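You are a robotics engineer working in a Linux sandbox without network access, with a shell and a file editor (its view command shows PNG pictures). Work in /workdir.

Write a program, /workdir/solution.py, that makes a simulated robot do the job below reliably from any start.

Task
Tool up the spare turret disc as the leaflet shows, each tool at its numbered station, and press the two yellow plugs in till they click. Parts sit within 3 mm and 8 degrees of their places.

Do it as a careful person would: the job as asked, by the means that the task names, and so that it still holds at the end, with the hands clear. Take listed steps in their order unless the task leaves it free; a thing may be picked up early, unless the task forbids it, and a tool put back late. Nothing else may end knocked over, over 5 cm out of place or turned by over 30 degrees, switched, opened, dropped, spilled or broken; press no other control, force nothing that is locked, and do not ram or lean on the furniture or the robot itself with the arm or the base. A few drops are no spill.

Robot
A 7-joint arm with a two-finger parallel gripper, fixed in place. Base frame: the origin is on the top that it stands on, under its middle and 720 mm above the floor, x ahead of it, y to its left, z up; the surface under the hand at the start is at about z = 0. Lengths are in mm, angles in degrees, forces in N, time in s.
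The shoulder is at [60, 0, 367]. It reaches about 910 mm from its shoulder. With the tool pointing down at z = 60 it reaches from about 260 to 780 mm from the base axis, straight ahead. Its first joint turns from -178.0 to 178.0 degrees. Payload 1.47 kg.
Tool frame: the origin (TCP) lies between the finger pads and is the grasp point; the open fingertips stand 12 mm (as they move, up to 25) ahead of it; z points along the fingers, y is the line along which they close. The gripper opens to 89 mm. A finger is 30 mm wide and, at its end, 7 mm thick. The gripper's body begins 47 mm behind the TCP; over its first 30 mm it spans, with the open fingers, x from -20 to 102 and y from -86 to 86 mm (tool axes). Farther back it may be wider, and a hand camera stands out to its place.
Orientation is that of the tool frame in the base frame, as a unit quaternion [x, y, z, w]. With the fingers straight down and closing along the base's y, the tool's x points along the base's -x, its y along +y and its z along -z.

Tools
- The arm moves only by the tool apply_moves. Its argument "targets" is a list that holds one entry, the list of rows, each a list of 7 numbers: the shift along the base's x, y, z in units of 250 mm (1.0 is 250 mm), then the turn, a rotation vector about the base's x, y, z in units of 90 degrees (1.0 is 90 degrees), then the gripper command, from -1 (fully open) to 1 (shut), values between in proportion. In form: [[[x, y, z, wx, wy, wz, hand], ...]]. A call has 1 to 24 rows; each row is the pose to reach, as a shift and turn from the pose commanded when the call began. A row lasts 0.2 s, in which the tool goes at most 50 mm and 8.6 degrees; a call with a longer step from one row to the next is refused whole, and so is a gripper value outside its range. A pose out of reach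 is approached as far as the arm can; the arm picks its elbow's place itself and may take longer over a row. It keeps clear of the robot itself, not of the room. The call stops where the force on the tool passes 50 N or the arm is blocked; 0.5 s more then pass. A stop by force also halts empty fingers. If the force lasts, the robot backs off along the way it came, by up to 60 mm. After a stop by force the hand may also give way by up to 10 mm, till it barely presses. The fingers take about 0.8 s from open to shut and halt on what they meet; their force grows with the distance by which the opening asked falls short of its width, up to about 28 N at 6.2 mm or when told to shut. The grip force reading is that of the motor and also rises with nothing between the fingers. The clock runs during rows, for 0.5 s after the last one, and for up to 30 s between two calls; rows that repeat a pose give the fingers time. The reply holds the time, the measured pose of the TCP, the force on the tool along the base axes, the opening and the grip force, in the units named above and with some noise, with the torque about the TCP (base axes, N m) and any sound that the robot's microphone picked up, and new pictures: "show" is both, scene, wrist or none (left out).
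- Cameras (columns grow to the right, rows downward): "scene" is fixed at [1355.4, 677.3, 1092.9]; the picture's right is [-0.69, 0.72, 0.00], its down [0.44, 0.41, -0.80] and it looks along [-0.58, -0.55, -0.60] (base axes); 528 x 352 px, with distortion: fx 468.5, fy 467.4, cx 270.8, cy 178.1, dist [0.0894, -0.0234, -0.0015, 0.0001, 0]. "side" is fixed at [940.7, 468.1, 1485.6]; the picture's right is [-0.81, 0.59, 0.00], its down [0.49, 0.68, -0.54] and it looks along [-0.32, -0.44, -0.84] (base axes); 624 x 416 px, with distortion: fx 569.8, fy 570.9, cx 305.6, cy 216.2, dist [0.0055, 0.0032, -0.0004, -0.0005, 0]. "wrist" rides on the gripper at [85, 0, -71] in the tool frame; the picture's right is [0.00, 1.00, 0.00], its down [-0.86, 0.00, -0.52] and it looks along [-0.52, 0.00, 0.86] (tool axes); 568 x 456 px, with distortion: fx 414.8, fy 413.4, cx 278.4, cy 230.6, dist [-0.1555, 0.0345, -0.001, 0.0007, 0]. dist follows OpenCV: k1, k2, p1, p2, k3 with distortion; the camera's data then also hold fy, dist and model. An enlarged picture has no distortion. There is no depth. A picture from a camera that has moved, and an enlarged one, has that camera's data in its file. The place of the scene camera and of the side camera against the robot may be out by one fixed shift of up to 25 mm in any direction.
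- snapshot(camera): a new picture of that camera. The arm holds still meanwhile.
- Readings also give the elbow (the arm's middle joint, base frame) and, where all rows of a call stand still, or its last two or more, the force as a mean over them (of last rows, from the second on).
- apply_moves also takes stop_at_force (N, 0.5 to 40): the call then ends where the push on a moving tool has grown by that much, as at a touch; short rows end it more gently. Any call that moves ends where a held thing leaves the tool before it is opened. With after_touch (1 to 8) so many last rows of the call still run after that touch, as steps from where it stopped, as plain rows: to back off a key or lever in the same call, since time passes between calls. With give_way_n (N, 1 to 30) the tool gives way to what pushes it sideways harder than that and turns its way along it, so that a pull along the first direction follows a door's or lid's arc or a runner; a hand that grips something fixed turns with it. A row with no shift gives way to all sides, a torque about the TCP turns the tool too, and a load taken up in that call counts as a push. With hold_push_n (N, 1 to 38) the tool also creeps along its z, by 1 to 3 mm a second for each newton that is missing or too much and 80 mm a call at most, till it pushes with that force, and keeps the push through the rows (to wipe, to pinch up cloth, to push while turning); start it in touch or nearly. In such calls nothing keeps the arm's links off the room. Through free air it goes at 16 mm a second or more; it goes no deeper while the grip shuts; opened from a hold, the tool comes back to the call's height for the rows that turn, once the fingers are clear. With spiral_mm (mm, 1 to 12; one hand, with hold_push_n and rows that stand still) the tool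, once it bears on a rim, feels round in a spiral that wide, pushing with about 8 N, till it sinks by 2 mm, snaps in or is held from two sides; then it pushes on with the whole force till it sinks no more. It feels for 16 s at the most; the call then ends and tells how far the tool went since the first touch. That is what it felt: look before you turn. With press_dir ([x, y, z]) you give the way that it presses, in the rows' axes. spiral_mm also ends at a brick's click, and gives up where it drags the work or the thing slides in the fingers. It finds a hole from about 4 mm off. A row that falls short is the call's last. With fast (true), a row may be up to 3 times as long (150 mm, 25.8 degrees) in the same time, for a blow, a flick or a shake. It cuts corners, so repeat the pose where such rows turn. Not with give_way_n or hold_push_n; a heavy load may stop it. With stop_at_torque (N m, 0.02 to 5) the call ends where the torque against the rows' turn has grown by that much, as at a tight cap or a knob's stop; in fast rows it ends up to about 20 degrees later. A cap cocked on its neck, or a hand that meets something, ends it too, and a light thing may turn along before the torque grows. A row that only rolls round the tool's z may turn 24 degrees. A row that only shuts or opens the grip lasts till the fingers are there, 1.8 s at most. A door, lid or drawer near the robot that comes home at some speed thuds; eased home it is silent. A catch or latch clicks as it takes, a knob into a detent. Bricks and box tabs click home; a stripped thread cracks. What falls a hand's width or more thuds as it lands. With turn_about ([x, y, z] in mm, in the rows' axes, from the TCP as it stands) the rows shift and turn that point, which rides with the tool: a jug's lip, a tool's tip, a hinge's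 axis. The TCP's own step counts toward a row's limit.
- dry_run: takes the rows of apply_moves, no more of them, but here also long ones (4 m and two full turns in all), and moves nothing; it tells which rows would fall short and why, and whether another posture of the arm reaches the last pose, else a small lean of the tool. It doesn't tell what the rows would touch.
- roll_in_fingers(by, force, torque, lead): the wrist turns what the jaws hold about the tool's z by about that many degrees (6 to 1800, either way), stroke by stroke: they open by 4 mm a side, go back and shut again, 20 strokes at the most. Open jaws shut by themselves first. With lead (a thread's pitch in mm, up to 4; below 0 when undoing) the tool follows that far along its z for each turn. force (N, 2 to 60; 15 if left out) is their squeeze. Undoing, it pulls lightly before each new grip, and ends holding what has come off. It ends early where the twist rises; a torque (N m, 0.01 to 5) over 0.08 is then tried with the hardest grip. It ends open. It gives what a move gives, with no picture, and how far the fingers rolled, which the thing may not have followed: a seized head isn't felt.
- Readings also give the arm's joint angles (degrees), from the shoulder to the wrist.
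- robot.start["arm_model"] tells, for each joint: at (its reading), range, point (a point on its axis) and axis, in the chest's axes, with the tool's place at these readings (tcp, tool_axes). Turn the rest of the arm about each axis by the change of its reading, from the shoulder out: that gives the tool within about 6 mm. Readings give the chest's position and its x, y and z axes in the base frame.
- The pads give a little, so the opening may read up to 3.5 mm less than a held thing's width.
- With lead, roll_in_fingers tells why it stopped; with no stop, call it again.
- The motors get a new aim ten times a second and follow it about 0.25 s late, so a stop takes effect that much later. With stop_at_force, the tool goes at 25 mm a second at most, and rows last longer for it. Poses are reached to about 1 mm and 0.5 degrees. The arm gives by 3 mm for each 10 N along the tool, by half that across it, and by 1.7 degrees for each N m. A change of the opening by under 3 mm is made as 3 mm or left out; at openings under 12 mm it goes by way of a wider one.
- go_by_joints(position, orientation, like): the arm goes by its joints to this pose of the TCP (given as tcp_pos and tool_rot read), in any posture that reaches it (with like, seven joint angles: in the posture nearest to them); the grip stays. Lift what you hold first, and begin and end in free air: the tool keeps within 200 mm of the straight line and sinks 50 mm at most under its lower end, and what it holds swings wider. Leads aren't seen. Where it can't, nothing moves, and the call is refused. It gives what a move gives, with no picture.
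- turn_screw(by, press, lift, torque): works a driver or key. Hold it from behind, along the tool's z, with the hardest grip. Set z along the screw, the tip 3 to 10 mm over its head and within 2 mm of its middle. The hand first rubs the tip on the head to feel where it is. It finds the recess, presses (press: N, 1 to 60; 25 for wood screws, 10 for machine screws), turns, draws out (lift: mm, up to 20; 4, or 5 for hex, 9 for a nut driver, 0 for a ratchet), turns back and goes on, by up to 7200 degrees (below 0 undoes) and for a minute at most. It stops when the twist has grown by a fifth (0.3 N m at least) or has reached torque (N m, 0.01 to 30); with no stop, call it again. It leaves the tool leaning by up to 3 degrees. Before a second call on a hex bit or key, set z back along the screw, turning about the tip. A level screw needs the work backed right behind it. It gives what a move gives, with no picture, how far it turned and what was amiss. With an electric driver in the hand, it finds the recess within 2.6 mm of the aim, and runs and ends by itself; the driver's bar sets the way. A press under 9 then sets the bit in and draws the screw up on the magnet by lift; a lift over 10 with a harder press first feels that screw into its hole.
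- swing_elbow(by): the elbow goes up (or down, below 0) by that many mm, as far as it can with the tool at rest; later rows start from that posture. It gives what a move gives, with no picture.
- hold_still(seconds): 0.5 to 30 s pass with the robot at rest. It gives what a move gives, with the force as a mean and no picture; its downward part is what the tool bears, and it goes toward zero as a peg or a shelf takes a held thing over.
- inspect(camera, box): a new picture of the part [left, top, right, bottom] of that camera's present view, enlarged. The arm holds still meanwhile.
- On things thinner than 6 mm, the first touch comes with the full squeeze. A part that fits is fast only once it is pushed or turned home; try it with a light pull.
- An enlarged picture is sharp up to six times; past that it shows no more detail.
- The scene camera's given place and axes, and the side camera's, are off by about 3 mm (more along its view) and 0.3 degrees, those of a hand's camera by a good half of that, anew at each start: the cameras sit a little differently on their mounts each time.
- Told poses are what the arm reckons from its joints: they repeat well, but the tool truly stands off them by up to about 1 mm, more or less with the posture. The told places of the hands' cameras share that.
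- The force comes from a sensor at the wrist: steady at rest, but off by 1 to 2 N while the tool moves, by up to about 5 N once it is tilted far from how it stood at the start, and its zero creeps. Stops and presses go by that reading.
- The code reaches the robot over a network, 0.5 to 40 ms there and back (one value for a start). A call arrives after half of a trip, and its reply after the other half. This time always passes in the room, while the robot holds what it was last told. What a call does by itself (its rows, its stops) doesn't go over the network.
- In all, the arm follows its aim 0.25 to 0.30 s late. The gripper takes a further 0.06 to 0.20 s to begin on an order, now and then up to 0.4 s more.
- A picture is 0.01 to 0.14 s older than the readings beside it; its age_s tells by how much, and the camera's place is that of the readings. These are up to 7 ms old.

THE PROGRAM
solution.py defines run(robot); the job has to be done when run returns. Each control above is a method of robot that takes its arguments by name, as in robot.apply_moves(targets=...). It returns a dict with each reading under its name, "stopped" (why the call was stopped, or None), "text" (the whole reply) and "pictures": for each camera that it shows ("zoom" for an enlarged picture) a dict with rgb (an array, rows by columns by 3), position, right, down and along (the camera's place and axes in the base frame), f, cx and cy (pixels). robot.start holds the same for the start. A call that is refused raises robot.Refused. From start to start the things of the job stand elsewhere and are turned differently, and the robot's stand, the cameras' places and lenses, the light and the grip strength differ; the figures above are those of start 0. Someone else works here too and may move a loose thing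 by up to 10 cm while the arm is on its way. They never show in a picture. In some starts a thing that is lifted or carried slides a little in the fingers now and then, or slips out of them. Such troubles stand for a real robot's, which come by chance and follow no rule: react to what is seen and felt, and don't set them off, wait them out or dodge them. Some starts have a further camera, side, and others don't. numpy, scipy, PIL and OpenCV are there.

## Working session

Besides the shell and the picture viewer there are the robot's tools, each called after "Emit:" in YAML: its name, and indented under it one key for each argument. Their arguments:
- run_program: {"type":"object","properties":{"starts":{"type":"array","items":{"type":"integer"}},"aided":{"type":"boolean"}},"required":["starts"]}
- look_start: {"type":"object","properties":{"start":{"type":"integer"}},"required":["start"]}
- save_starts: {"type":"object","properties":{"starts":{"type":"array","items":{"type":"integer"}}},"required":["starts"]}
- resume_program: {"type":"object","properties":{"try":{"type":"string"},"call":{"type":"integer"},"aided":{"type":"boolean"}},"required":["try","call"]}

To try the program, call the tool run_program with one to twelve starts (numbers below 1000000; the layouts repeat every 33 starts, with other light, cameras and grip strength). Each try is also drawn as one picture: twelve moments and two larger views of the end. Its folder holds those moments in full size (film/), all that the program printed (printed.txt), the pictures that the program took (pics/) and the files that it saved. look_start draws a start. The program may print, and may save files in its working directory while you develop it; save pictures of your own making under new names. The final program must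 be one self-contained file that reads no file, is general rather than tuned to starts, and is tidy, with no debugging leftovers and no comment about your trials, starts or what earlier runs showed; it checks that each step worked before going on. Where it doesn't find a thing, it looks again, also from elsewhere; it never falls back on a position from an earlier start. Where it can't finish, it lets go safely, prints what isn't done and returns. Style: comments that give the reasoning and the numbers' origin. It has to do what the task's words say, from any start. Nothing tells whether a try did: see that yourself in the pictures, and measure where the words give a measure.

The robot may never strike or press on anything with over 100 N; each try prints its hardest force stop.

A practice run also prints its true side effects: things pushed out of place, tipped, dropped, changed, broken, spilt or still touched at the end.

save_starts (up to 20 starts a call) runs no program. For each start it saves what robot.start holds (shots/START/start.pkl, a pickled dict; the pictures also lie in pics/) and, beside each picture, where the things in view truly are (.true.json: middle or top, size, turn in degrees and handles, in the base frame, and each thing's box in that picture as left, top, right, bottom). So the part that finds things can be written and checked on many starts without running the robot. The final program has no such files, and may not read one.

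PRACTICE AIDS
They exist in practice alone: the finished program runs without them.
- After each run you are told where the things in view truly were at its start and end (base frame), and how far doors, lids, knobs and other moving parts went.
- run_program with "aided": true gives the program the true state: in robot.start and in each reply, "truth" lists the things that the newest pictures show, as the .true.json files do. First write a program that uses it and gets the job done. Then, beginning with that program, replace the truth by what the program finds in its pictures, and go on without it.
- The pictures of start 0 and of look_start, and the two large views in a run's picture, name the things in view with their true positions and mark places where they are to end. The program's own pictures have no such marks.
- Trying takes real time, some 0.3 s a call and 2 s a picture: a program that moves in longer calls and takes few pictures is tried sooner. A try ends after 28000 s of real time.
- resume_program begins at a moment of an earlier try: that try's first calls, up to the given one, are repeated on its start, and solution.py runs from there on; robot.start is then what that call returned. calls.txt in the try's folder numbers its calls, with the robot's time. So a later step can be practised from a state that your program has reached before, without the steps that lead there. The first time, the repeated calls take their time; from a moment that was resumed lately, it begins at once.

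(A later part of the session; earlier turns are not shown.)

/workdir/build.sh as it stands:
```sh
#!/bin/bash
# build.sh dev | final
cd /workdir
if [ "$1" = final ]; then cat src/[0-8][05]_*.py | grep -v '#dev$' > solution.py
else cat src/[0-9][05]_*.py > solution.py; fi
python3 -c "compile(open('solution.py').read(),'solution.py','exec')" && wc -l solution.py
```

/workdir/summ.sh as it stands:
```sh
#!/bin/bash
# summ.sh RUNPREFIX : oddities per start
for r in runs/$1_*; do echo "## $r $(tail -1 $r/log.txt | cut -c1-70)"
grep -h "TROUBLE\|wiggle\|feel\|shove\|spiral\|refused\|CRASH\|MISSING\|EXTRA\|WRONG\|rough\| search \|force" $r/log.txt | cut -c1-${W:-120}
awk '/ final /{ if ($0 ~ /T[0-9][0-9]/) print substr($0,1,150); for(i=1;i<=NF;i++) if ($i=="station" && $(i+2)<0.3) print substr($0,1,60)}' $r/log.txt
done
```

View /workdir/v/m1.png

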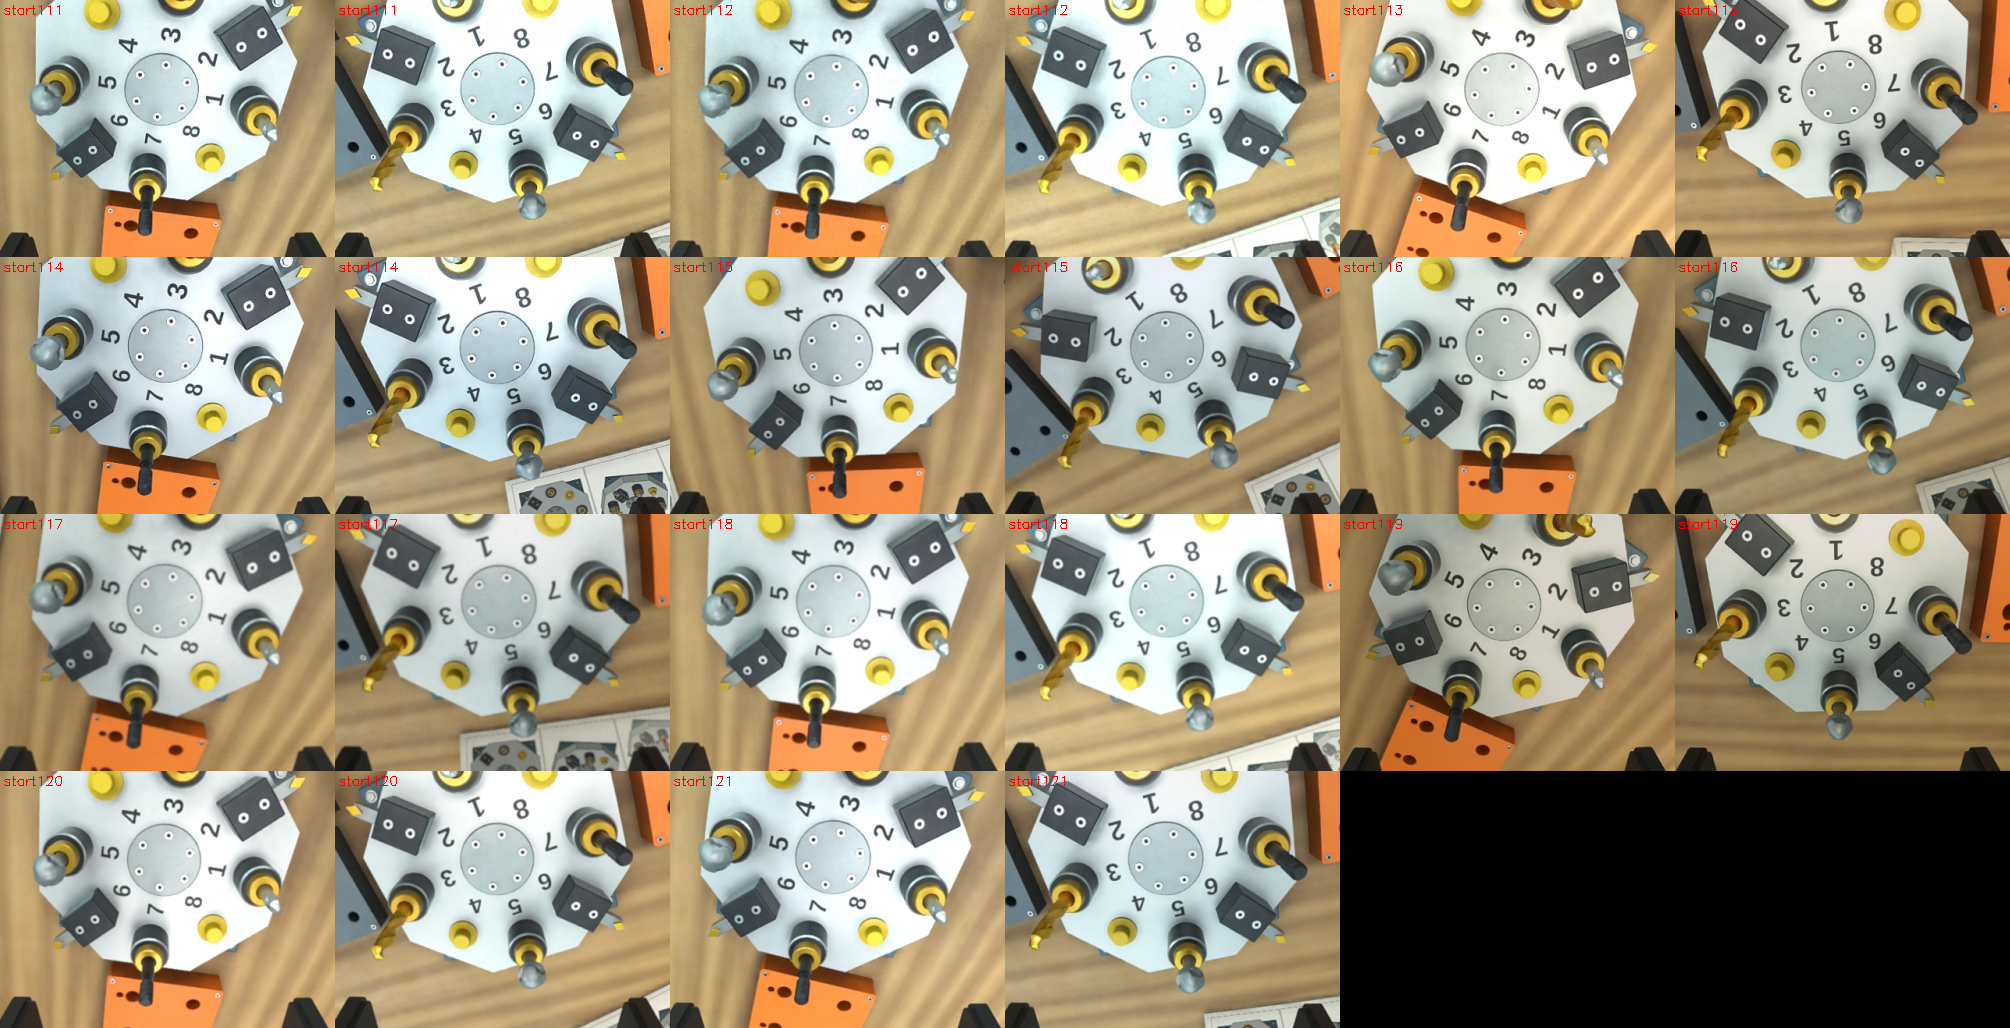

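View /workdir/v/m2.png

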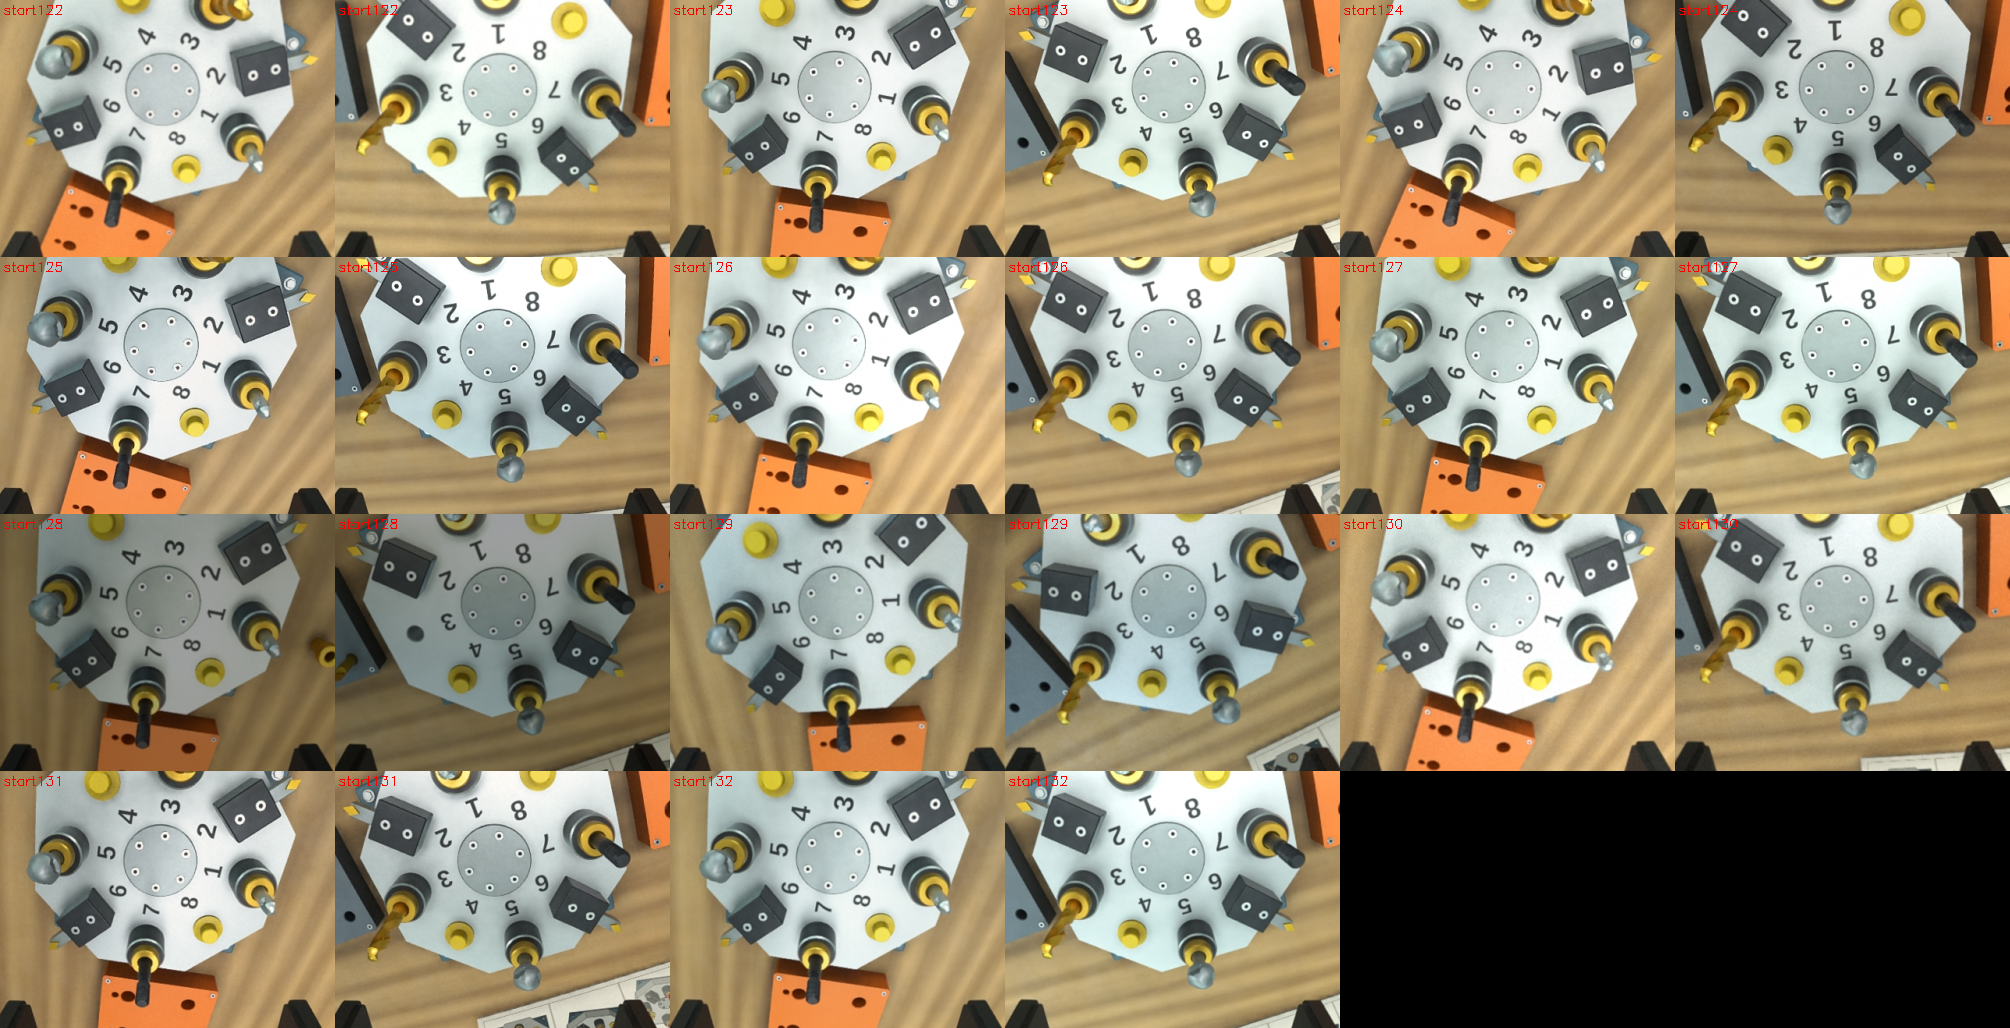

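View /workdir/v/m.png

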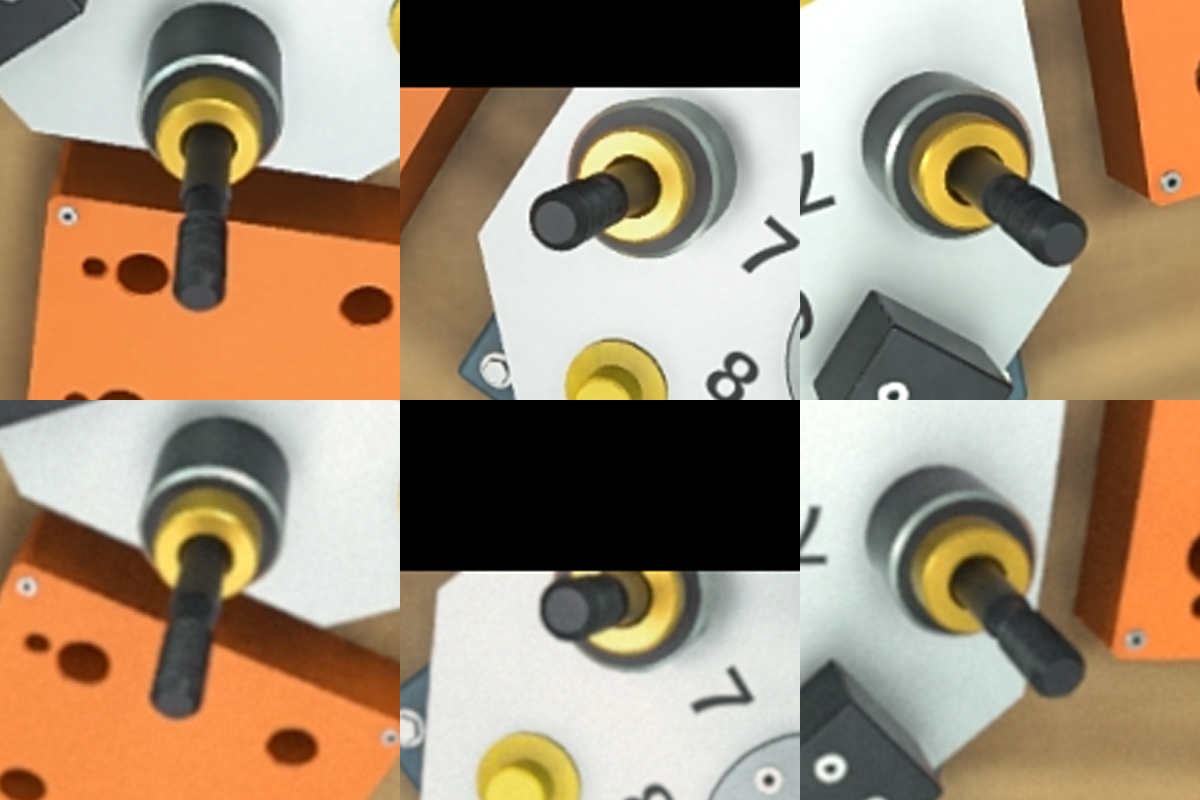

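```bash
cd /workdir && cmp solution.py solution_final_037.py && ./build.sh dev
```

```text
2310 solution.py
```

Emit:
run_program:
  starts: [115,128,131,127,124,125]
  aided: true

```text
start 115: the program ran to its end; ended at 1297 s after 731 calls; force stops 0; side effects: none; picture: runs/040_start115/film.png
truly, at the start (base frame, mm): round tool holder middle [380.0, -455.0, 32.0], turned -171.0 degrees; brass reducing sleeve middle [209.0, -141.0, 19.0], turned -117.0 degrees; spot drill middle [-93.0, -286.0, 45.0], turned 180.0 degrees; round tool holder middle [396.0, -88.0, 32.0], turned -139.0 degrees; brass reducing sleeve middle [-98.0, -482.0, 19.0], turned -19.0 degrees; twist drill middle [19.0, -286.0, 66.0], turned 180.0 degrees; round tool holder middle [549.0, -104.0, 32.0], turned -157.0 degrees; brass reducing sleeve middle [-33.0, -353.0, 19.0], turned -168.0 degrees; countersink middle [13.0, -465.0, 44.0], turned -111.0 degrees; round tool holder middle [714.0, -268.0, 32.0], turned 159.0 degrees; brass reducing sleeve middle [-185.0, -374.0, 19.0], turned -52.0 degrees; thread tap middle [-37.0, -286.0, 56.0], turned 180.0 degrees; square turning holder middle [463.0, -464.0, 33.0], turned 156.0 degrees; square turning holder middle [364.0, -6.0, 33.0], turned 84.0 degrees; yellow blanking plug middle [518.0, -290.0, 39.0], turned 180.0 degrees; yellow blanking plug middle [584.0, -290.0, 39.0], turned 180.0 degrees
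truly, at the end (base frame, mm): round tool holder middle [110.0, -280.0, 52.0], turned 174.0 degrees; brass reducing sleeve middle [200.0, -370.0, 77.0], turned -102.0 degrees; spot drill middle [-93.0, -286.0, 45.0], turned 180.0 degrees; round tool holder middle [290.0, -280.0, 52.0], turned 124.0 degrees; brass reducing sleeve middle [-98.0, -482.0, 19.0], turned -19.0 degrees; twist drill middle [111.0, -280.0, 117.0], turned -152.0 degrees; round tool holder middle [200.0, -370.0, 52.0], turned 126.0 degrees; brass reducing sleeve middle [290.0, -281.0, 77.0], turned -109.0 degrees; countersink middle [201.0, -370.0, 100.0], turned -96.0 degrees; round tool holder middle [200.0, -190.0, 52.0], turned -17.0 degrees; brass reducing sleeve middle [111.0, -280.0, 77.0], turned -4.0 degrees; thread tap middle [290.0, -281.0, 107.0], turned -87.0 degrees; square turning holder middle [125.0, -206.0, 53.0], turned 136.0 degrees; square turning holder middle [274.0, -354.0, 53.0], turned -45.0 degrees; yellow blanking plug middle [136.0, -344.0, 53.0], turned 135.0 degrees; yellow blanking plug middle [264.0, -216.0, 53.0], turned 167.0 degrees
square holder at station 2: the fingers did not get hold of the square holder
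Not done: sleeve at station 1, spot drill at station 1

start 128: the program ran to its end; ended at 819 s after 483 calls; force stops 0; side effects: none; picture: runs/040_start128/film.png
truly, at the start (base frame, mm): round tool holder middle [779.0, -179.0, 32.0], turned 69.0 degrees; brass reducing sleeve middle [325.0, -81.0, 19.0], turned 46.0 degrees; spot drill middle [7.0, -286.0, 45.0], turned 180.0 degrees; round tool holder middle [494.0, 15.0, 32.0], turned 19.0 degrees; brass reducing sleeve middle [115.0, -407.0, 19.0], turned -39.0 degrees; twist drill middle [119.0, -286.0, 66.0], turned 180.0 degrees; round tool holder middle [404.0, -70.0, 32.0], turned -36.0 degrees; round tool holder middle [658.0, -446.0, 32.0], turned -85.0 degrees; brass reducing sleeve middle [-57.0, -505.0, 19.0], turned -167.0 degrees; thread tap middle [63.0, -286.0, 56.0], turned 180.0 degrees; square turning holder middle [363.0, -477.0, 33.0], turned -111.0 degrees; square turning holder middle [674.0, -80.0, 33.0], turned -53.0 degrees; yellow blanking plug middle [618.0, -290.0, 39.0], turned 180.0 degrees; yellow blanking plug middle [684.0, -290.0, 39.0], turned 180.0 degrees
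truly, at the end (base frame, mm): round tool holder middle [300.0, -190.0, 52.0], turned 55.0 degrees; brass reducing sleeve middle [390.0, -280.0, 77.0], turned 13.0 degrees; spot drill middle [299.0, -189.0, 96.0], turned -107.0 degrees; round tool holder middle [390.0, -280.0, 52.0], turned 7.0 degrees; brass reducing sleeve middle [299.0, -370.0, 77.0], turned -15.0 degrees; twist drill middle [210.0, -279.0, 117.0], turned -164.0 degrees; round tool holder middle [300.0, -370.0, 52.0], turned -47.0 degrees; brass reducing sleeve middle [210.0, -280.0, 77.0], turned -143.0 degrees; countersink middle [299.0, -370.0, 100.0], turned -26.0 degrees; round tool holder middle [210.0, -280.0, 52.0], turned 106.0 degrees; brass reducing sleeve middle [299.0, -190.0, 77.0], turned -122.0 degrees; thread tap middle [390.0, -280.0, 107.0], turned -88.0 degrees; square turning holder middle [226.0, -206.0, 53.0], turned 135.0 degrees; square turning holder middle [374.0, -355.0, 53.0], turned -45.0 degrees; yellow blanking plug middle [236.0, -344.0, 53.0], turned 148.0 degrees; yellow blanking plug middle [364.0, -216.0, 53.0], turned 180.0 degrees
round holder at station 7: the round holder slipped out of the fingers
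round holder at station 7: the round holder slipped out of the fingers
sleeve at station 1: the sleeve slipped out of the fingers
The disc is tooled up.

start 131: the program ran to its end; ended at 705 s after 412 calls; force stops 0; side effects: none; picture: runs/040_start131/film.png
truly, at the start (base frame, mm): round tool holder middle [612.0, -444.0, 32.0], turned -29.0 degrees; brass reducing sleeve middle [274.0, -90.0, 19.0], turned -173.0 degrees; spot drill middle [7.0, -286.0, 45.0], turned 180.0 degrees; round tool holder middle [658.0, -134.0, 32.0], turned -156.0 degrees; brass reducing sleeve middle [174.0, -367.0, 19.0], turned 34.0 degrees; twist drill middle [119.0, -286.0, 66.0], turned 180.0 degrees; round tool holder middle [339.0, -107.0, 32.0], turned -8.0 degrees; brass reducing sleeve middle [52.0, -360.0, 19.0], turned 67.0 degrees; countersink middle [19.0, -413.0, 44.0], turned -38.0 degrees; round tool holder middle [797.0, -396.0, 32.0], turned -45.0 degrees; brass reducing sleeve middle [-49.0, -214.0, 25.0], turned 180.0 degrees; thread tap middle [63.0, -286.0, 56.0], turned 180.0 degrees; square turning holder middle [486.0, -305.0, 39.0], turned -90.0 degrees; square turning holder middle [432.0, -117.0, 18.0], turned -166.0 degrees; yellow blanking plug middle [618.0, -290.0, 39.0], turned 180.0 degrees; yellow blanking plug middle [684.0, -290.0, 39.0], turned 180.0 degrees
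truly, at the end (base frame, mm): round tool holder middle [300.0, -190.0, 52.0], turned 0.0 degrees; brass reducing sleeve middle [299.0, -190.0, 77.0], turned 167.0 degrees; spot drill middle [299.0, -190.0, 96.0], turned -92.0 degrees; round tool holder middle [300.0, -370.0, 52.0], turned -136.0 degrees; brass reducing sleeve middle [300.0, -370.0, 77.0], turned 107.0 degrees; twist drill middle [209.0, -280.0, 117.0], turned -159.0 degrees; round tool holder middle [210.0, -280.0, 52.0], turned -22.0 degrees; brass reducing sleeve middle [209.0, -280.0, 77.0], turned 104.0 degrees; countersink middle [300.0, -370.0, 100.0], turned -10.0 degrees; round tool holder middle [390.0, -280.0, 52.0], turned 177.0 degrees; brass reducing sleeve middle [390.0, -280.0, 77.0], turned -110.0 degrees; thread tap middle [390.0, -280.0, 107.0], turned -90.0 degrees; square turning holder middle [226.0, -206.0, 53.0], turned 135.0 degrees; square turning holder middle [375.0, -354.0, 53.0], turned -45.0 degrees; yellow blanking plug middle [236.0, -344.0, 53.0], turned 146.0 degrees; yellow blanking plug middle [364.0, -217.0, 53.0], turned -179.0 degrees
The disc is tooled up.

start 127: the program ran to its end; ended at 730 s after 426 calls; force stops 0; side effects: none; picture: runs/040_start127/film.png
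truly, at the start (base frame, mm): round tool holder middle [572.0, -403.0, 32.0], turned 119.0 degrees; brass reducing sleeve middle [169.0, -214.0, 25.0], turned 180.0 degrees; spot drill middle [57.0, -286.0, 45.0], turned 180.0 degrees; round tool holder middle [603.0, -85.0, 32.0], turned 64.0 degrees; brass reducing sleeve middle [298.0, -124.0, 19.0], turned 75.0 degrees; twist drill middle [169.0, -286.0, 66.0], turned 180.0 degrees; round tool holder middle [530.0, -94.0, 32.0], turned -126.0 degrees; brass reducing sleeve middle [131.0, -438.0, 19.0], turned 34.0 degrees; countersink middle [-48.0, -352.0, 44.0], turned 162.0 degrees; round tool holder middle [723.0, -147.0, 32.0], turned -132.0 degrees; brass reducing sleeve middle [198.0, -363.0, 12.0], turned -129.0 degrees; thread tap middle [113.0, -286.0, 56.0], turned 180.0 degrees; square turning holder middle [457.0, -93.0, 33.0], turned 76.0 degrees; square turning holder middle [845.0, -231.0, 33.0], turned -17.0 degrees; yellow blanking plug middle [668.0, -290.0, 39.0], turned 180.0 degrees; yellow blanking plug middle [734.0, -290.0, 39.0], turned 180.0 degrees
truly, at the end (base frame, mm): round tool holder middle [350.0, -370.0, 52.0], turned 125.0 degrees; brass reducing sleeve middle [350.0, -190.0, 77.0], turned -144.0 degrees; spot drill middle [350.0, -190.0, 96.0], turned -93.0 degrees; round tool holder middle [440.0, -280.0, 52.0], turned 15.0 degrees; brass reducing sleeve middle [350.0, -369.0, 77.0], turned 93.0 degrees; twist drill middle [260.0, -280.0, 117.0], turned -172.0 degrees; round tool holder middle [260.0, -280.0, 52.0], turned -171.0 degrees; brass reducing sleeve middle [260.0, -280.0, 77.0], turned 43.0 degrees; countersink middle [350.0, -369.0, 100.0], turned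 -131.0 degrees; round tool holder middle [350.0, -190.0, 52.0], turned -74.0 degrees; brass reducing sleeve middle [440.0, -279.0, 77.0], turned 105.0 degrees; thread tap middle [440.0, -279.0, 107.0], turned -177.0 degrees; square turning holder middle [424.0, -354.0, 53.0], turned -45.0 degrees; square turning holder middle [276.0, -206.0, 53.0], turned 135.0 degrees; yellow blanking plug middle [286.0, -344.0, 53.0], turned 140.0 degrees; yellow blanking plug middle [414.0, -217.0, 53.0], turned 167.0 degrees
sleeve at station 1: the sleeve slipped out of the fingers
The disc is tooled up.

start 124: the program ran to its end; ended at 691 s after 411 calls; force stops 0; side effects: none; picture: runs/040_start124/film.png
truly, at the start (base frame, mm): round tool holder middle [561.0, 414.0, 32.0], turned 91.0 degrees; brass reducing sleeve middle [438.0, -67.0, 19.0], turned -148.0 degrees; spot drill middle [207.0, -127.0, 45.0], turned -135.0 degrees; round tool holder middle [740.0, 311.0, 32.0], turned 171.0 degrees; twist drill middle [286.0, -47.0, 66.0], turned -135.0 degrees; round tool holder middle [384.0, 331.0, 32.0], turned -20.0 degrees; brass reducing sleeve middle [301.0, -187.0, 19.0], turned 39.0 degrees; countersink middle [481.0, -133.0, 44.0], turned -1.0 degrees; round tool holder middle [596.0, 564.0, 32.0], turned 158.0 degrees; brass reducing sleeve middle [212.0, -211.0, 12.0], turned -141.0 degrees; thread tap middle [247.0, -87.0, 56.0], turned -135.0 degrees; square turning holder middle [291.0, 168.0, 33.0], turned -83.0 degrees; square turning holder middle [643.0, 185.0, 14.0], turned -30.0 degrees; yellow blanking plug middle [642.0, 303.0, 39.0], turned -135.0 degrees; yellow blanking plug middle [689.0, 349.0, 39.0],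 turned -135.0 degrees; leaflet middle [776.0, -48.0, 133.0], turned -133.0 degrees
truly, at the end (base frame, mm): round tool holder middle [346.0, 148.0, 52.0], turned 166.0 degrees; brass reducing sleeve middle [474.0, 148.0, 77.0], turned -54.0 degrees; spot drill middle [345.0, 148.0, 96.0], turned -36.0 degrees; round tool holder middle [347.0, 21.0, 52.0], turned 55.0 degrees; brass reducing sleeve middle [473.0, 21.0, 77.0], turned 167.0 degrees; twist drill middle [346.0, 21.0, 117.0], turned -127.0 degrees; round tool holder middle [474.0, 21.0, 52.0], turned -52.0 degrees; brass reducing sleeve middle [346.0, 148.0, 77.0], turned 106.0 degrees; countersink middle [473.0, 21.0, 100.0], turned 9.0 degrees; round tool holder middle [474.0, 148.0, 52.0], turned 97.0 degrees; brass reducing sleeve middle [347.0, 21.0, 77.0], turned 151.0 degrees; thread tap middle [474.0, 148.0, 107.0], turned -45.0 degrees; square turning holder middle [305.0, 85.0, 53.0], turned -180.0 degrees; square turning holder middle [515.0, 85.0, 53.0], turned 0.0 degrees; yellow blanking plug middle [410.0, -5.0, 53.0], turned -168.0 degrees; yellow blanking plug middle [410.0, 175.0, 53.0], turned -136.0 degrees
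The disc is tooled up.

start 125: the program ran to its end; ended at 794 s after 465 calls; force stops 0; side effects: none; picture: runs/040_start125/film.png
truly, at the start (base frame, mm): round tool holder middle [520.0, -7.0, 32.0], turned -137.0 degrees; brass reducing sleeve middle [302.0, -25.0, 19.0], turned -64.0 degrees; spot drill middle [57.0, -236.0, 45.0], turned 180.0 degrees; round tool holder middle [683.0, -96.0, 32.0], turned 138.0 degrees; brass reducing sleeve middle [264.0, -412.0, 19.0], turned -25.0 degrees; twist drill middle [169.0, -236.0, 66.0], turned 180.0 degrees; round tool holder middle [543.0, -438.0, 32.0], turned -161.0 degrees; brass reducing sleeve middle [146.0, -332.0, 19.0], turned 121.0 degrees; countersink middle [137.0, -424.0, 44.0], turned -41.0 degrees; round tool holder middle [693.0, -376.0, 32.0], turned 6.0 degrees; brass reducing sleeve middle [-58.0, -302.0, 19.0], turned 80.0 degrees; thread tap middle [113.0, -236.0, 56.0], turned 180.0 degrees; square turning holder middle [527.0, -331.0, 33.0], turned -27.0 degrees; square turning holder middle [805.0, -75.0, 18.0], turned -38.0 degrees; yellow blanking plug middle [668.0, -240.0, 39.0], turned 180.0 degrees; yellow blanking plug middle [734.0, -240.0, 39.0], turned 180.0 degrees
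truly, at the end (base frame, mm): round tool holder middle [260.0, -230.0, 52.0], turned 132.0 degrees; brass reducing sleeve middle [349.0, -320.0, 77.0], turned -127.0 degrees; spot drill middle [349.0, -140.0, 96.0], turned -92.0 degrees; round tool holder middle [350.0, -320.0, 52.0], turned -166.0 degrees; brass reducing sleeve middle [260.0, -230.0, 77.0], turned -13.0 degrees; twist drill middle [260.0, -230.0, 117.0], turned -160.0 degrees; round tool holder middle [440.0, -230.0, 52.0], turned -177.0 degrees; brass reducing sleeve middle [349.0, -140.0, 77.0], turned 164.0 degrees; countersink middle [349.0, -320.0, 100.0], turned -12.0 degrees; round tool holder middle [350.0, -140.0, 52.0], turned 3.0 degrees; brass reducing sleeve middle [440.0, -231.0, 77.0], turned 162.0 degrees; thread tap middle [439.0, -231.0, 107.0], turned 170.0 degrees; square turning holder middle [424.0, -305.0, 53.0], turned -46.0 degrees; square turning holder middle [276.0, -156.0, 53.0], turned 135.0 degrees; yellow blanking plug middle [286.0, -294.0, 53.0], turned 162.0 degrees; yellow blanking plug middle [414.0, -167.0, 53.0], turned 177.0 degrees
The disc is tooled up.
```

```bash
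cd /workdir; ./summ.sh 040 | grep -v "wiggle\|spiral" | cut -c1-170 | head -70; grep -vE "kept|held \(|hole|aim|wiggle|left|  \.\. " runs/040_start115/log.txt | cut -c1-170 | sed -n 1,110p
```

```text
## runs/040_start115 730 1297.4 end: real 1722.62 cpu 312.16 MB 256
 50  102.2 feel 5.17 False
 51  104.6 feel -5.64 False
105  189.3 TROUBLE the fingers did not get hold of the square holder
227  401.9     close MISSING round holder [380.0, -455.0, 32.0] T0
296  510.5 kept 50 search pics [77, 78, 79, 80, 81, 82, 83, 84, 85, 86, 87, 88]
300  543.8     close MISSING round holder [380.0, -455.0, 32.0] T0
324  572.8 kept 52 search pics [91, 92, 93, 94, 95, 96, 97, 98, 99, 100, 101, 102]
349  639.8     close MISSING sleeve [-98.0, -482.0, 19.0] T0
374  682.6     close MISSING sleeve [-185.0, -374.0, 19.0] T0
378  689.3     close MISSING sleeve [-98.0, -482.0, 19.0] T0
382  696.2     close MISSING sleeve [-185.0, -374.0, 19.0] T0
386  702.8     close MISSING sleeve [-98.0, -482.0, 19.0] T0
390  709.1     close MISSING sleeve [-185.0, -374.0, 19.0] T0
394  715.9     close MISSING sleeve [-98.0, -482.0, 19.0] T0
394  715.9 refused [-86 -38 -0 125 0 78 -0]
418  742.7 kept 70 search pics [129, 130, 131, 132, 133, 134, 135, 136, 137, 138, 139, 140]
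422  773.0     close MISSING sleeve [-185.0, -374.0, 19.0] T0
426  779.7     close MISSING sleeve [-98.0, -482.0, 19.0] T0
430  786.0     close MISSING sleeve [-185.0, -374.0, 19.0] T0
434  793.0     close MISSING sleeve [-98.0, -482.0, 19.0] T0
438  799.7     close MISSING sleeve [-185.0, -374.0, 19.0] T0
442  806.6     close MISSING sleeve [-98.0, -482.0, 19.0] T0
466  835.6 kept 77 search pics [153, 154, 155, 156, 157, 158, 159, 160, 161, 162, 163, 164]
466  835.6     search countersink [  13 -465   44] e[3.5 -0.8 -1.3] T0/0 dy0 (3026.01 0.84 0.63)
470  865.5     close MISSING sleeve [-185.0, -374.0, 19.0] T0
474  872.0     close MISSING sleeve [-98.0, -482.0, 19.0] T0
478  878.3     close MISSING sleeve [-185.0, -374.0, 19.0] T0
482  885.0     close MISSING sleeve [-98.0, -482.0, 19.0] T0
486  891.4     close MISSING sleeve [-185.0, -374.0, 19.0] T0
490  898.2     close MISSING sleeve [-98.0, -482.0, 19.0] T0
494  904.5     close MISSING sleeve [-185.0, -374.0, 19.0] T0
498  911.4     close MISSING sleeve [-98.0, -482.0, 19.0] T0
502  917.7     close MISSING sleeve [-185.0, -374.0, 19.0] T0
550  984.2 kept 93 search pics [191, 192, 193, 194, 195, 196, 197, 198, 199, 200, 201, 202]
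554 1012.7     close MISSING sleeve [-98.0, -482.0, 19.0] T0
558 1018.6     close MISSING sleeve [-185.0, -374.0, 19.0] T0
562 1025.2     close MISSING sleeve [-98.0, -482.0, 19.0] T0
566 1031.3     close MISSING sleeve [-185.0, -374.0, 19.0] T0
570 1037.9     close MISSING sleeve [-98.0, -482.0, 19.0] T0
668 1200.5     close MISSING sleeve [-98.0, -482.0, 19.0] T0
692 1227.9 kept 122 search pics [244, 245, 246, 247, 248, 249, 250, 251, 252, 253, 254, 255]
696 1243.5     close MISSING sleeve [-98.0, -482.0, 19.0] T0
720 1271.1 kept 124 search pics [258, 259, 260, 261, 262, 263, 264, 265, 266, 267, 268, 269]
724 1285.6     close MISSING sleeve [-98.0, -482.0, 19.0] T0
## runs/040_start124 411  690.6 end: real 942.52 cpu 120.84 MB 225
## runs/040_start125 465  793.9 end: real 1095.85 cpu 132.90 MB 218
## runs/040_start127 426  730.4 end: real 1040.85 cpu 119.23 MB 221
254  445.8 TROUBLE the sleeve slipped out of the fingers
## runs/040_start128 483  819.4 end: real 1141.53 cpu 137.35 MB 220
183  318.9 TROUBLE the round holder slipped out of the fingers
203  356.6 TROUBLE the round holder slipped out of the fingers
313  547.4 TROUBLE the sleeve slipped out of the fingers
## runs/040_start131 412  705.0 end: real 974.88 cpu 121.24 MB 217
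 77  158.3 feel 1.05 True
 78  159.8 feel -1.76 True
 25   31.6 fixture alu 0.49 [201.0 -275.8] 90.02
 25   31.6 fixture orange 0.38 [483.7 -245.6] -179.89
 25   31.6 fixture slate 0.45 [-61.8 -247.0] 0.17
 25   31.6 fixture paper 0.51 [387.7 -526.6] -4.37
 25   31.6 fixture paper 0.45 [-26.9 -643.0] 0.72
 31   44.8 disc z -2.65
 31   44.8 disc [200.0 -277.7 0.0] 89.93 0.24 [0.4 -0.6 -2.4]
 31   44.8     survey sleeve [ 209 -141   19] e[3.1 3.2 0.3] T0/0 dy0 (1891.75 0.78 0.49)
 31   44.8 ==== plug at station 4
 35   81.3     close plug [ 518 -290   39] e[-0.8 2.1 -4.3] T0/0 dy0 (870.03 0.78 0.77)
 35   81.3 direct 1.50
 35   81.3 grasp 18 [0.0 0.0 46.2] lean 0.00 0.00 gap 36.00 36.00 short 0.00 [-32 38 0 111 0 31 -1] [-77 12 0 153 0 14 -2]
 37   85.1 hover [-0.1 -0.4 0.0] 0.75 0.99 611.63 yellow[518.0, -290.0, 39.0] y180 T0
 40   90.5 gap 17.90 [0.5 -0.0 0.4]
 50  102.2 feel 5.17 False
 51  104.6 feel -5.64 False
 64  121.0 pressed -2.36 1
 67  123.9 after True 0.76 525.18 yellow[136.0, -344.0, 53.0] y135 T0
 67  123.9 ==== plug at station 8
 71  131.2     close plug [ 584 -290   39] e[-0.9 2.4 -4.4] T0/0 dy0 (916.87 0.87 0.80)
 71  131.2 direct 1.63
 71  131.2 grasp 18 [0.0 0.0 46.2] lean 0.00 0.00 gap 36.00 36.00 short 0.00 [-29 46 0 95 0 38 3] [-46 6 0 164 0 10 -1]
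 73  134.9 hover [0.2 0.1 0.0] 0.76 0.95 601.46 yellow[584.0, -290.0, 39.0] y180 T0
 76  140.5 gap 17.90 [-0.4 -0.0 0.2]
 91  166.4 pressed -1.96 1
 94  169.3 after True 0.95 486.76 yellow[264.0, -216.0, 53.0] y167 T0
 94  169.3 ==== square holder at station 2
 98  174.8     close square holder [364  -6  33] e[-1.1 2.1 -0.5] T0/0 dy0 (3734.35 0.78 0.45)
 98  174.8 direct 1.53
 98  174.8 grasp 36 [2.8 0.0 56.3] lean 7.50 7.50 gap 54.00 54.00 short 4.23 [-26 15 21 161 22 5 69] [-71 -1 0 172 -12 16 -14]
101  182.4 hover [0.3 -0.4 0.0] 0.43 0.83 2414.36 square[364.0, -6.0, 33.0] y84 T0
104  188.0 gap 0.00 [-0.4 -0.0 0.6]
105  189.3 TROUBLE the fingers did not get hold of the square holder
106  190.9 ==== square holder at station 2
111  198.3     close square holder [ 463 -464   33] e[-2.2 2.1 -2.0] T0/0 dy-0 (4211.56 0.82 0.51)
111  198.3 direct 1.30
111  198.3 grasp 36 [2.8 0.0 56.3] lean 7.50 7.50 gap 54.00 54.00 short 4.23 [-47 57 -1 76 -2 54 -22] [-71 -1 0 172 -12 16 -14]
113  203.8 hover [2.2 0.4 -0.0] 0.47 0.80 2442.87 square[463.0, -464.0, 33.0] y156 T0
116  209.8 gap 36.10 [-0.1 0.0 -0.8]
132  232.9 after True 0.95 1731.34 square[125.0, -206.0, 53.0] y136 T0
132  232.9 ==== square holder at station 6
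140  243.1     close square holder [268  26  32] e[-1.8 1.4 -0.8] T179/179 dy0 (3755.54 0.74 0.64)
140  243.1 direct inf
140  243.1 by way of the table 2.37 5.25
140  243.1 grasp 36 [11.2 -0.0 23.9] lean 45.00 45.00 gap 54.00 54.00 short 0.00 [51 24 -12 159 -64 39 1] [-85 61 -37 147 21 -35 59]
143  256.3 hover [0.6 -1.8 0.0] 0.55 0.90 1610.34 square[268.0, 26.0, 32.0] y103 T179
146  261.8 gap 36.10 [0.3 0.0 -0.6]
157  284.3 ==== square holder at station 6
162  290.2     close square holder [-321 -240   35] e[2.3 1.3 1.3] T89/90 dy0 (3399.95 0.72 0.46)
162  290.2 direct 2.85
162  290.2 grasp 36 [8.8 0.0 63.3] lean 51.83 37.50 gap 54.80 54.00 short 1.80 [-161 71 5 61 12 97 -161] [-54 40 -2 104 -6 73 -7]
166  301.0 hover [1.2 -1.8 0.0] 0.36 0.80 1608.27 square[-321.0, -240.0, 35.0] y0 T90
169  306.9 gap 36.10 [-0.1 -0.0 0.0]
180  324.3 after True 0.84 1594.35 square[274.0, -354.0, 53.0] y-45 T0
180  324.3 ==== round holder at station 5
184  330.9     close round holder [ 549 -104   32] e[0.1 1.9 0.0] T0/0 dy0 (2539.52 0.73 0.32)
184  330.9 direct 0.69
184  330.9 grasp 40 [-0.0 0.0 58.3] lean 0.00 0.00 gap 58.00 58.00 short 0.14 [-12 34 0 121 0 25 0] [-69 18 0 144 0 17 21]
186  334.6 hover [-0.4 -0.3 0.0] 0.34 0.72 1715.35 round [549.0, -104.0, 32.0] y-157 T0
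189  340.6 gap 39.50 [-0.5 0.0 -0.4]
201  358.2 after True 0.74 1465.06 round [200.0, -370.0, 52.0] y126 T0
201  358.2 ==== round holder at station 1
205  364.4     close round holder [ 714 -268   32] e[-2.8 1.5 -0.0] T0/0 dy0 (2373.30 0.68 0.37)
205  364.4 direct 1.53
205  364.4 grasp 40 [-0.9 0.0 58.0] lean 7.50 7.50 gap 58.00 58.00 short 2.09 [-19 68 -3 57 -5 53 -105] [-53 1 0 170 17 16 21]
207  370.8 hover [1.2 3.4 0.0] 0.33 0.68 1815.08 round [714.0, -268.0, 32.0] y159 T0
210  376.8 gap 39.20 [-0.1 -0.0 -0.0]
223  396.2 after True 0.75 1455.67 round [200.0, -190.0, 52.0] y-17 T0
223  396.2 ==== round holder at station 7
227  401.9     close MISSING round holder [380.0, -455.0, 32.0] T0
231  409.5     close round holder [396 -88  32] e[-0.5 2.8 0.0] T179/180 dy0 (2735.14 0.83 0.56)
231  409.5 direct inf
231  409.5 by way of the table 2.31 4.94
231  409.5 grasp 40 [-8.5 0.0 32.9] lean 37.50 52.50 gap 58.00 58.00 short 0.00 [-14 41 0 114 0 62 0] [-40 49 18 113 42 54 -151]
233  417.5 hover [1.1 -1.0 0.0] 0.34 0.71 1866.90 round [396.0, -88.0, 32.0] y-139 T180
236  423.1 gap 39.50 [-0.5 0.0 0.2]
245  439.5 ==== round holder at station 7
250  446.4     close round holder [501 -23  20] e[-2.2 1.4 -0.1] T89/90 dy0 (3083.68 0.83 0.31)
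250  446.4 direct 2.61
250  446.4 grasp 40 [10.9 0.0 60.0] lean 44.54 45.00 gap 58.00 58.00 short 2.02 [35 44 -18 119 -42 45 148] [-29 36 -6 116 -22 68 -20]
253  452.0 hover [0.6 -2.7 0.0] 0.61 0.90 1808.18 round [501.0, -23.0, 20.0] y0 T90
256  457.9 gap 40.00 [-0.2 -0.0 -1.0]
268  474.6 after False 0.81 1505.25 round [290.0, -280.0, 52.0] y124 T0
272  479.1     close round holder [ 290 -280   52] e[-0.0 2.2 -0.0] T0/0 dy0 0
272  479.1 ==== round holder at station 3
296  510.5 ==== round holder at station 3
300  543.8     close MISSING round holder [380.0, -455.0, 32.0] T0
324  572.8 ==== round holder at station 3
329  605.8     close round holder [ 380 -455   32] e[2.0 2.7 0.0] T0/0 dy0 (2377.84 0.67 0.33)
329  605.8 direct 0.91
329  605.8 grasp 40 [0.0 -0.0 58.3] lean 0.00 0.00 gap 58.00 58.00 short 0.14 [-55 41 0 107 0 32 5] [-80 6 0 166 0 8 -5]
331  612.5 hover [-1.2 -2.3 0.0] 0.34 0.69 1726.23 round [380.0, -455.0, 32.0] y-171 T0
334  618.9 gap 39.50 [0.1 0.0 0.0]
345  634.2 after True 0.76 1482.98 round [110.0, -280.0, 52.0] y174 T0
345  634.2 ==== sleeve at station 5
349  639.8     close MISSING sleeve [-98.0, -482.0, 19.0] T0
353  647.7     close sleeve [ 209 -141   19] e[-0.2 2.4 -0.9] T0/0 dy0 (943.97 0.91 0.66)
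353  647.7     close round holder [ 200 -190   52] e[0.1 2.3 -0.0] T0/0 dy0 0
353  647.7 direct 3.27
353  647.7 grasp 28 [-3.6 0.0 55.4] lean 15.00 15.00 gap 38.00 46.00 short 2.88 [-51 8 8 169 37 16 10] [-70 18 0 132 2 45 4]
355  654.2 hover [-0.5 -1.1 0.0] 0.67 0.84 198.71 brass [209.0, -141.0, 19.0] y-117 T0
359  663.7 gap 28.00 [0.2 0.0 -0.3]
370  676.8 after True 0.63 414.42 brass [200.0, -371.0, 77.0] y-102 T0 round [200.0, -370.0, 52.0] y126 T0
370  676.8 ==== sleeve at station 1
374  682.6     close MISSING sleeve [-185.0, -374.0, 19.0] T0
378  689.3     close MISSING sleeve [-98.0, -482.0, 19.0] T0
382  696.2     close MISSING sleeve [-185.0, -374.0, 19.0] T0
386  702.8     close MISSING sleeve [-98.0, -482.0, 19.0] T0
390  709.1     close MISSING sleeve [-185.0, -374.0, 19.0] T0
394  715.9     close MISSING sleeve [-98.0, -482.0, 19.0] T0
```

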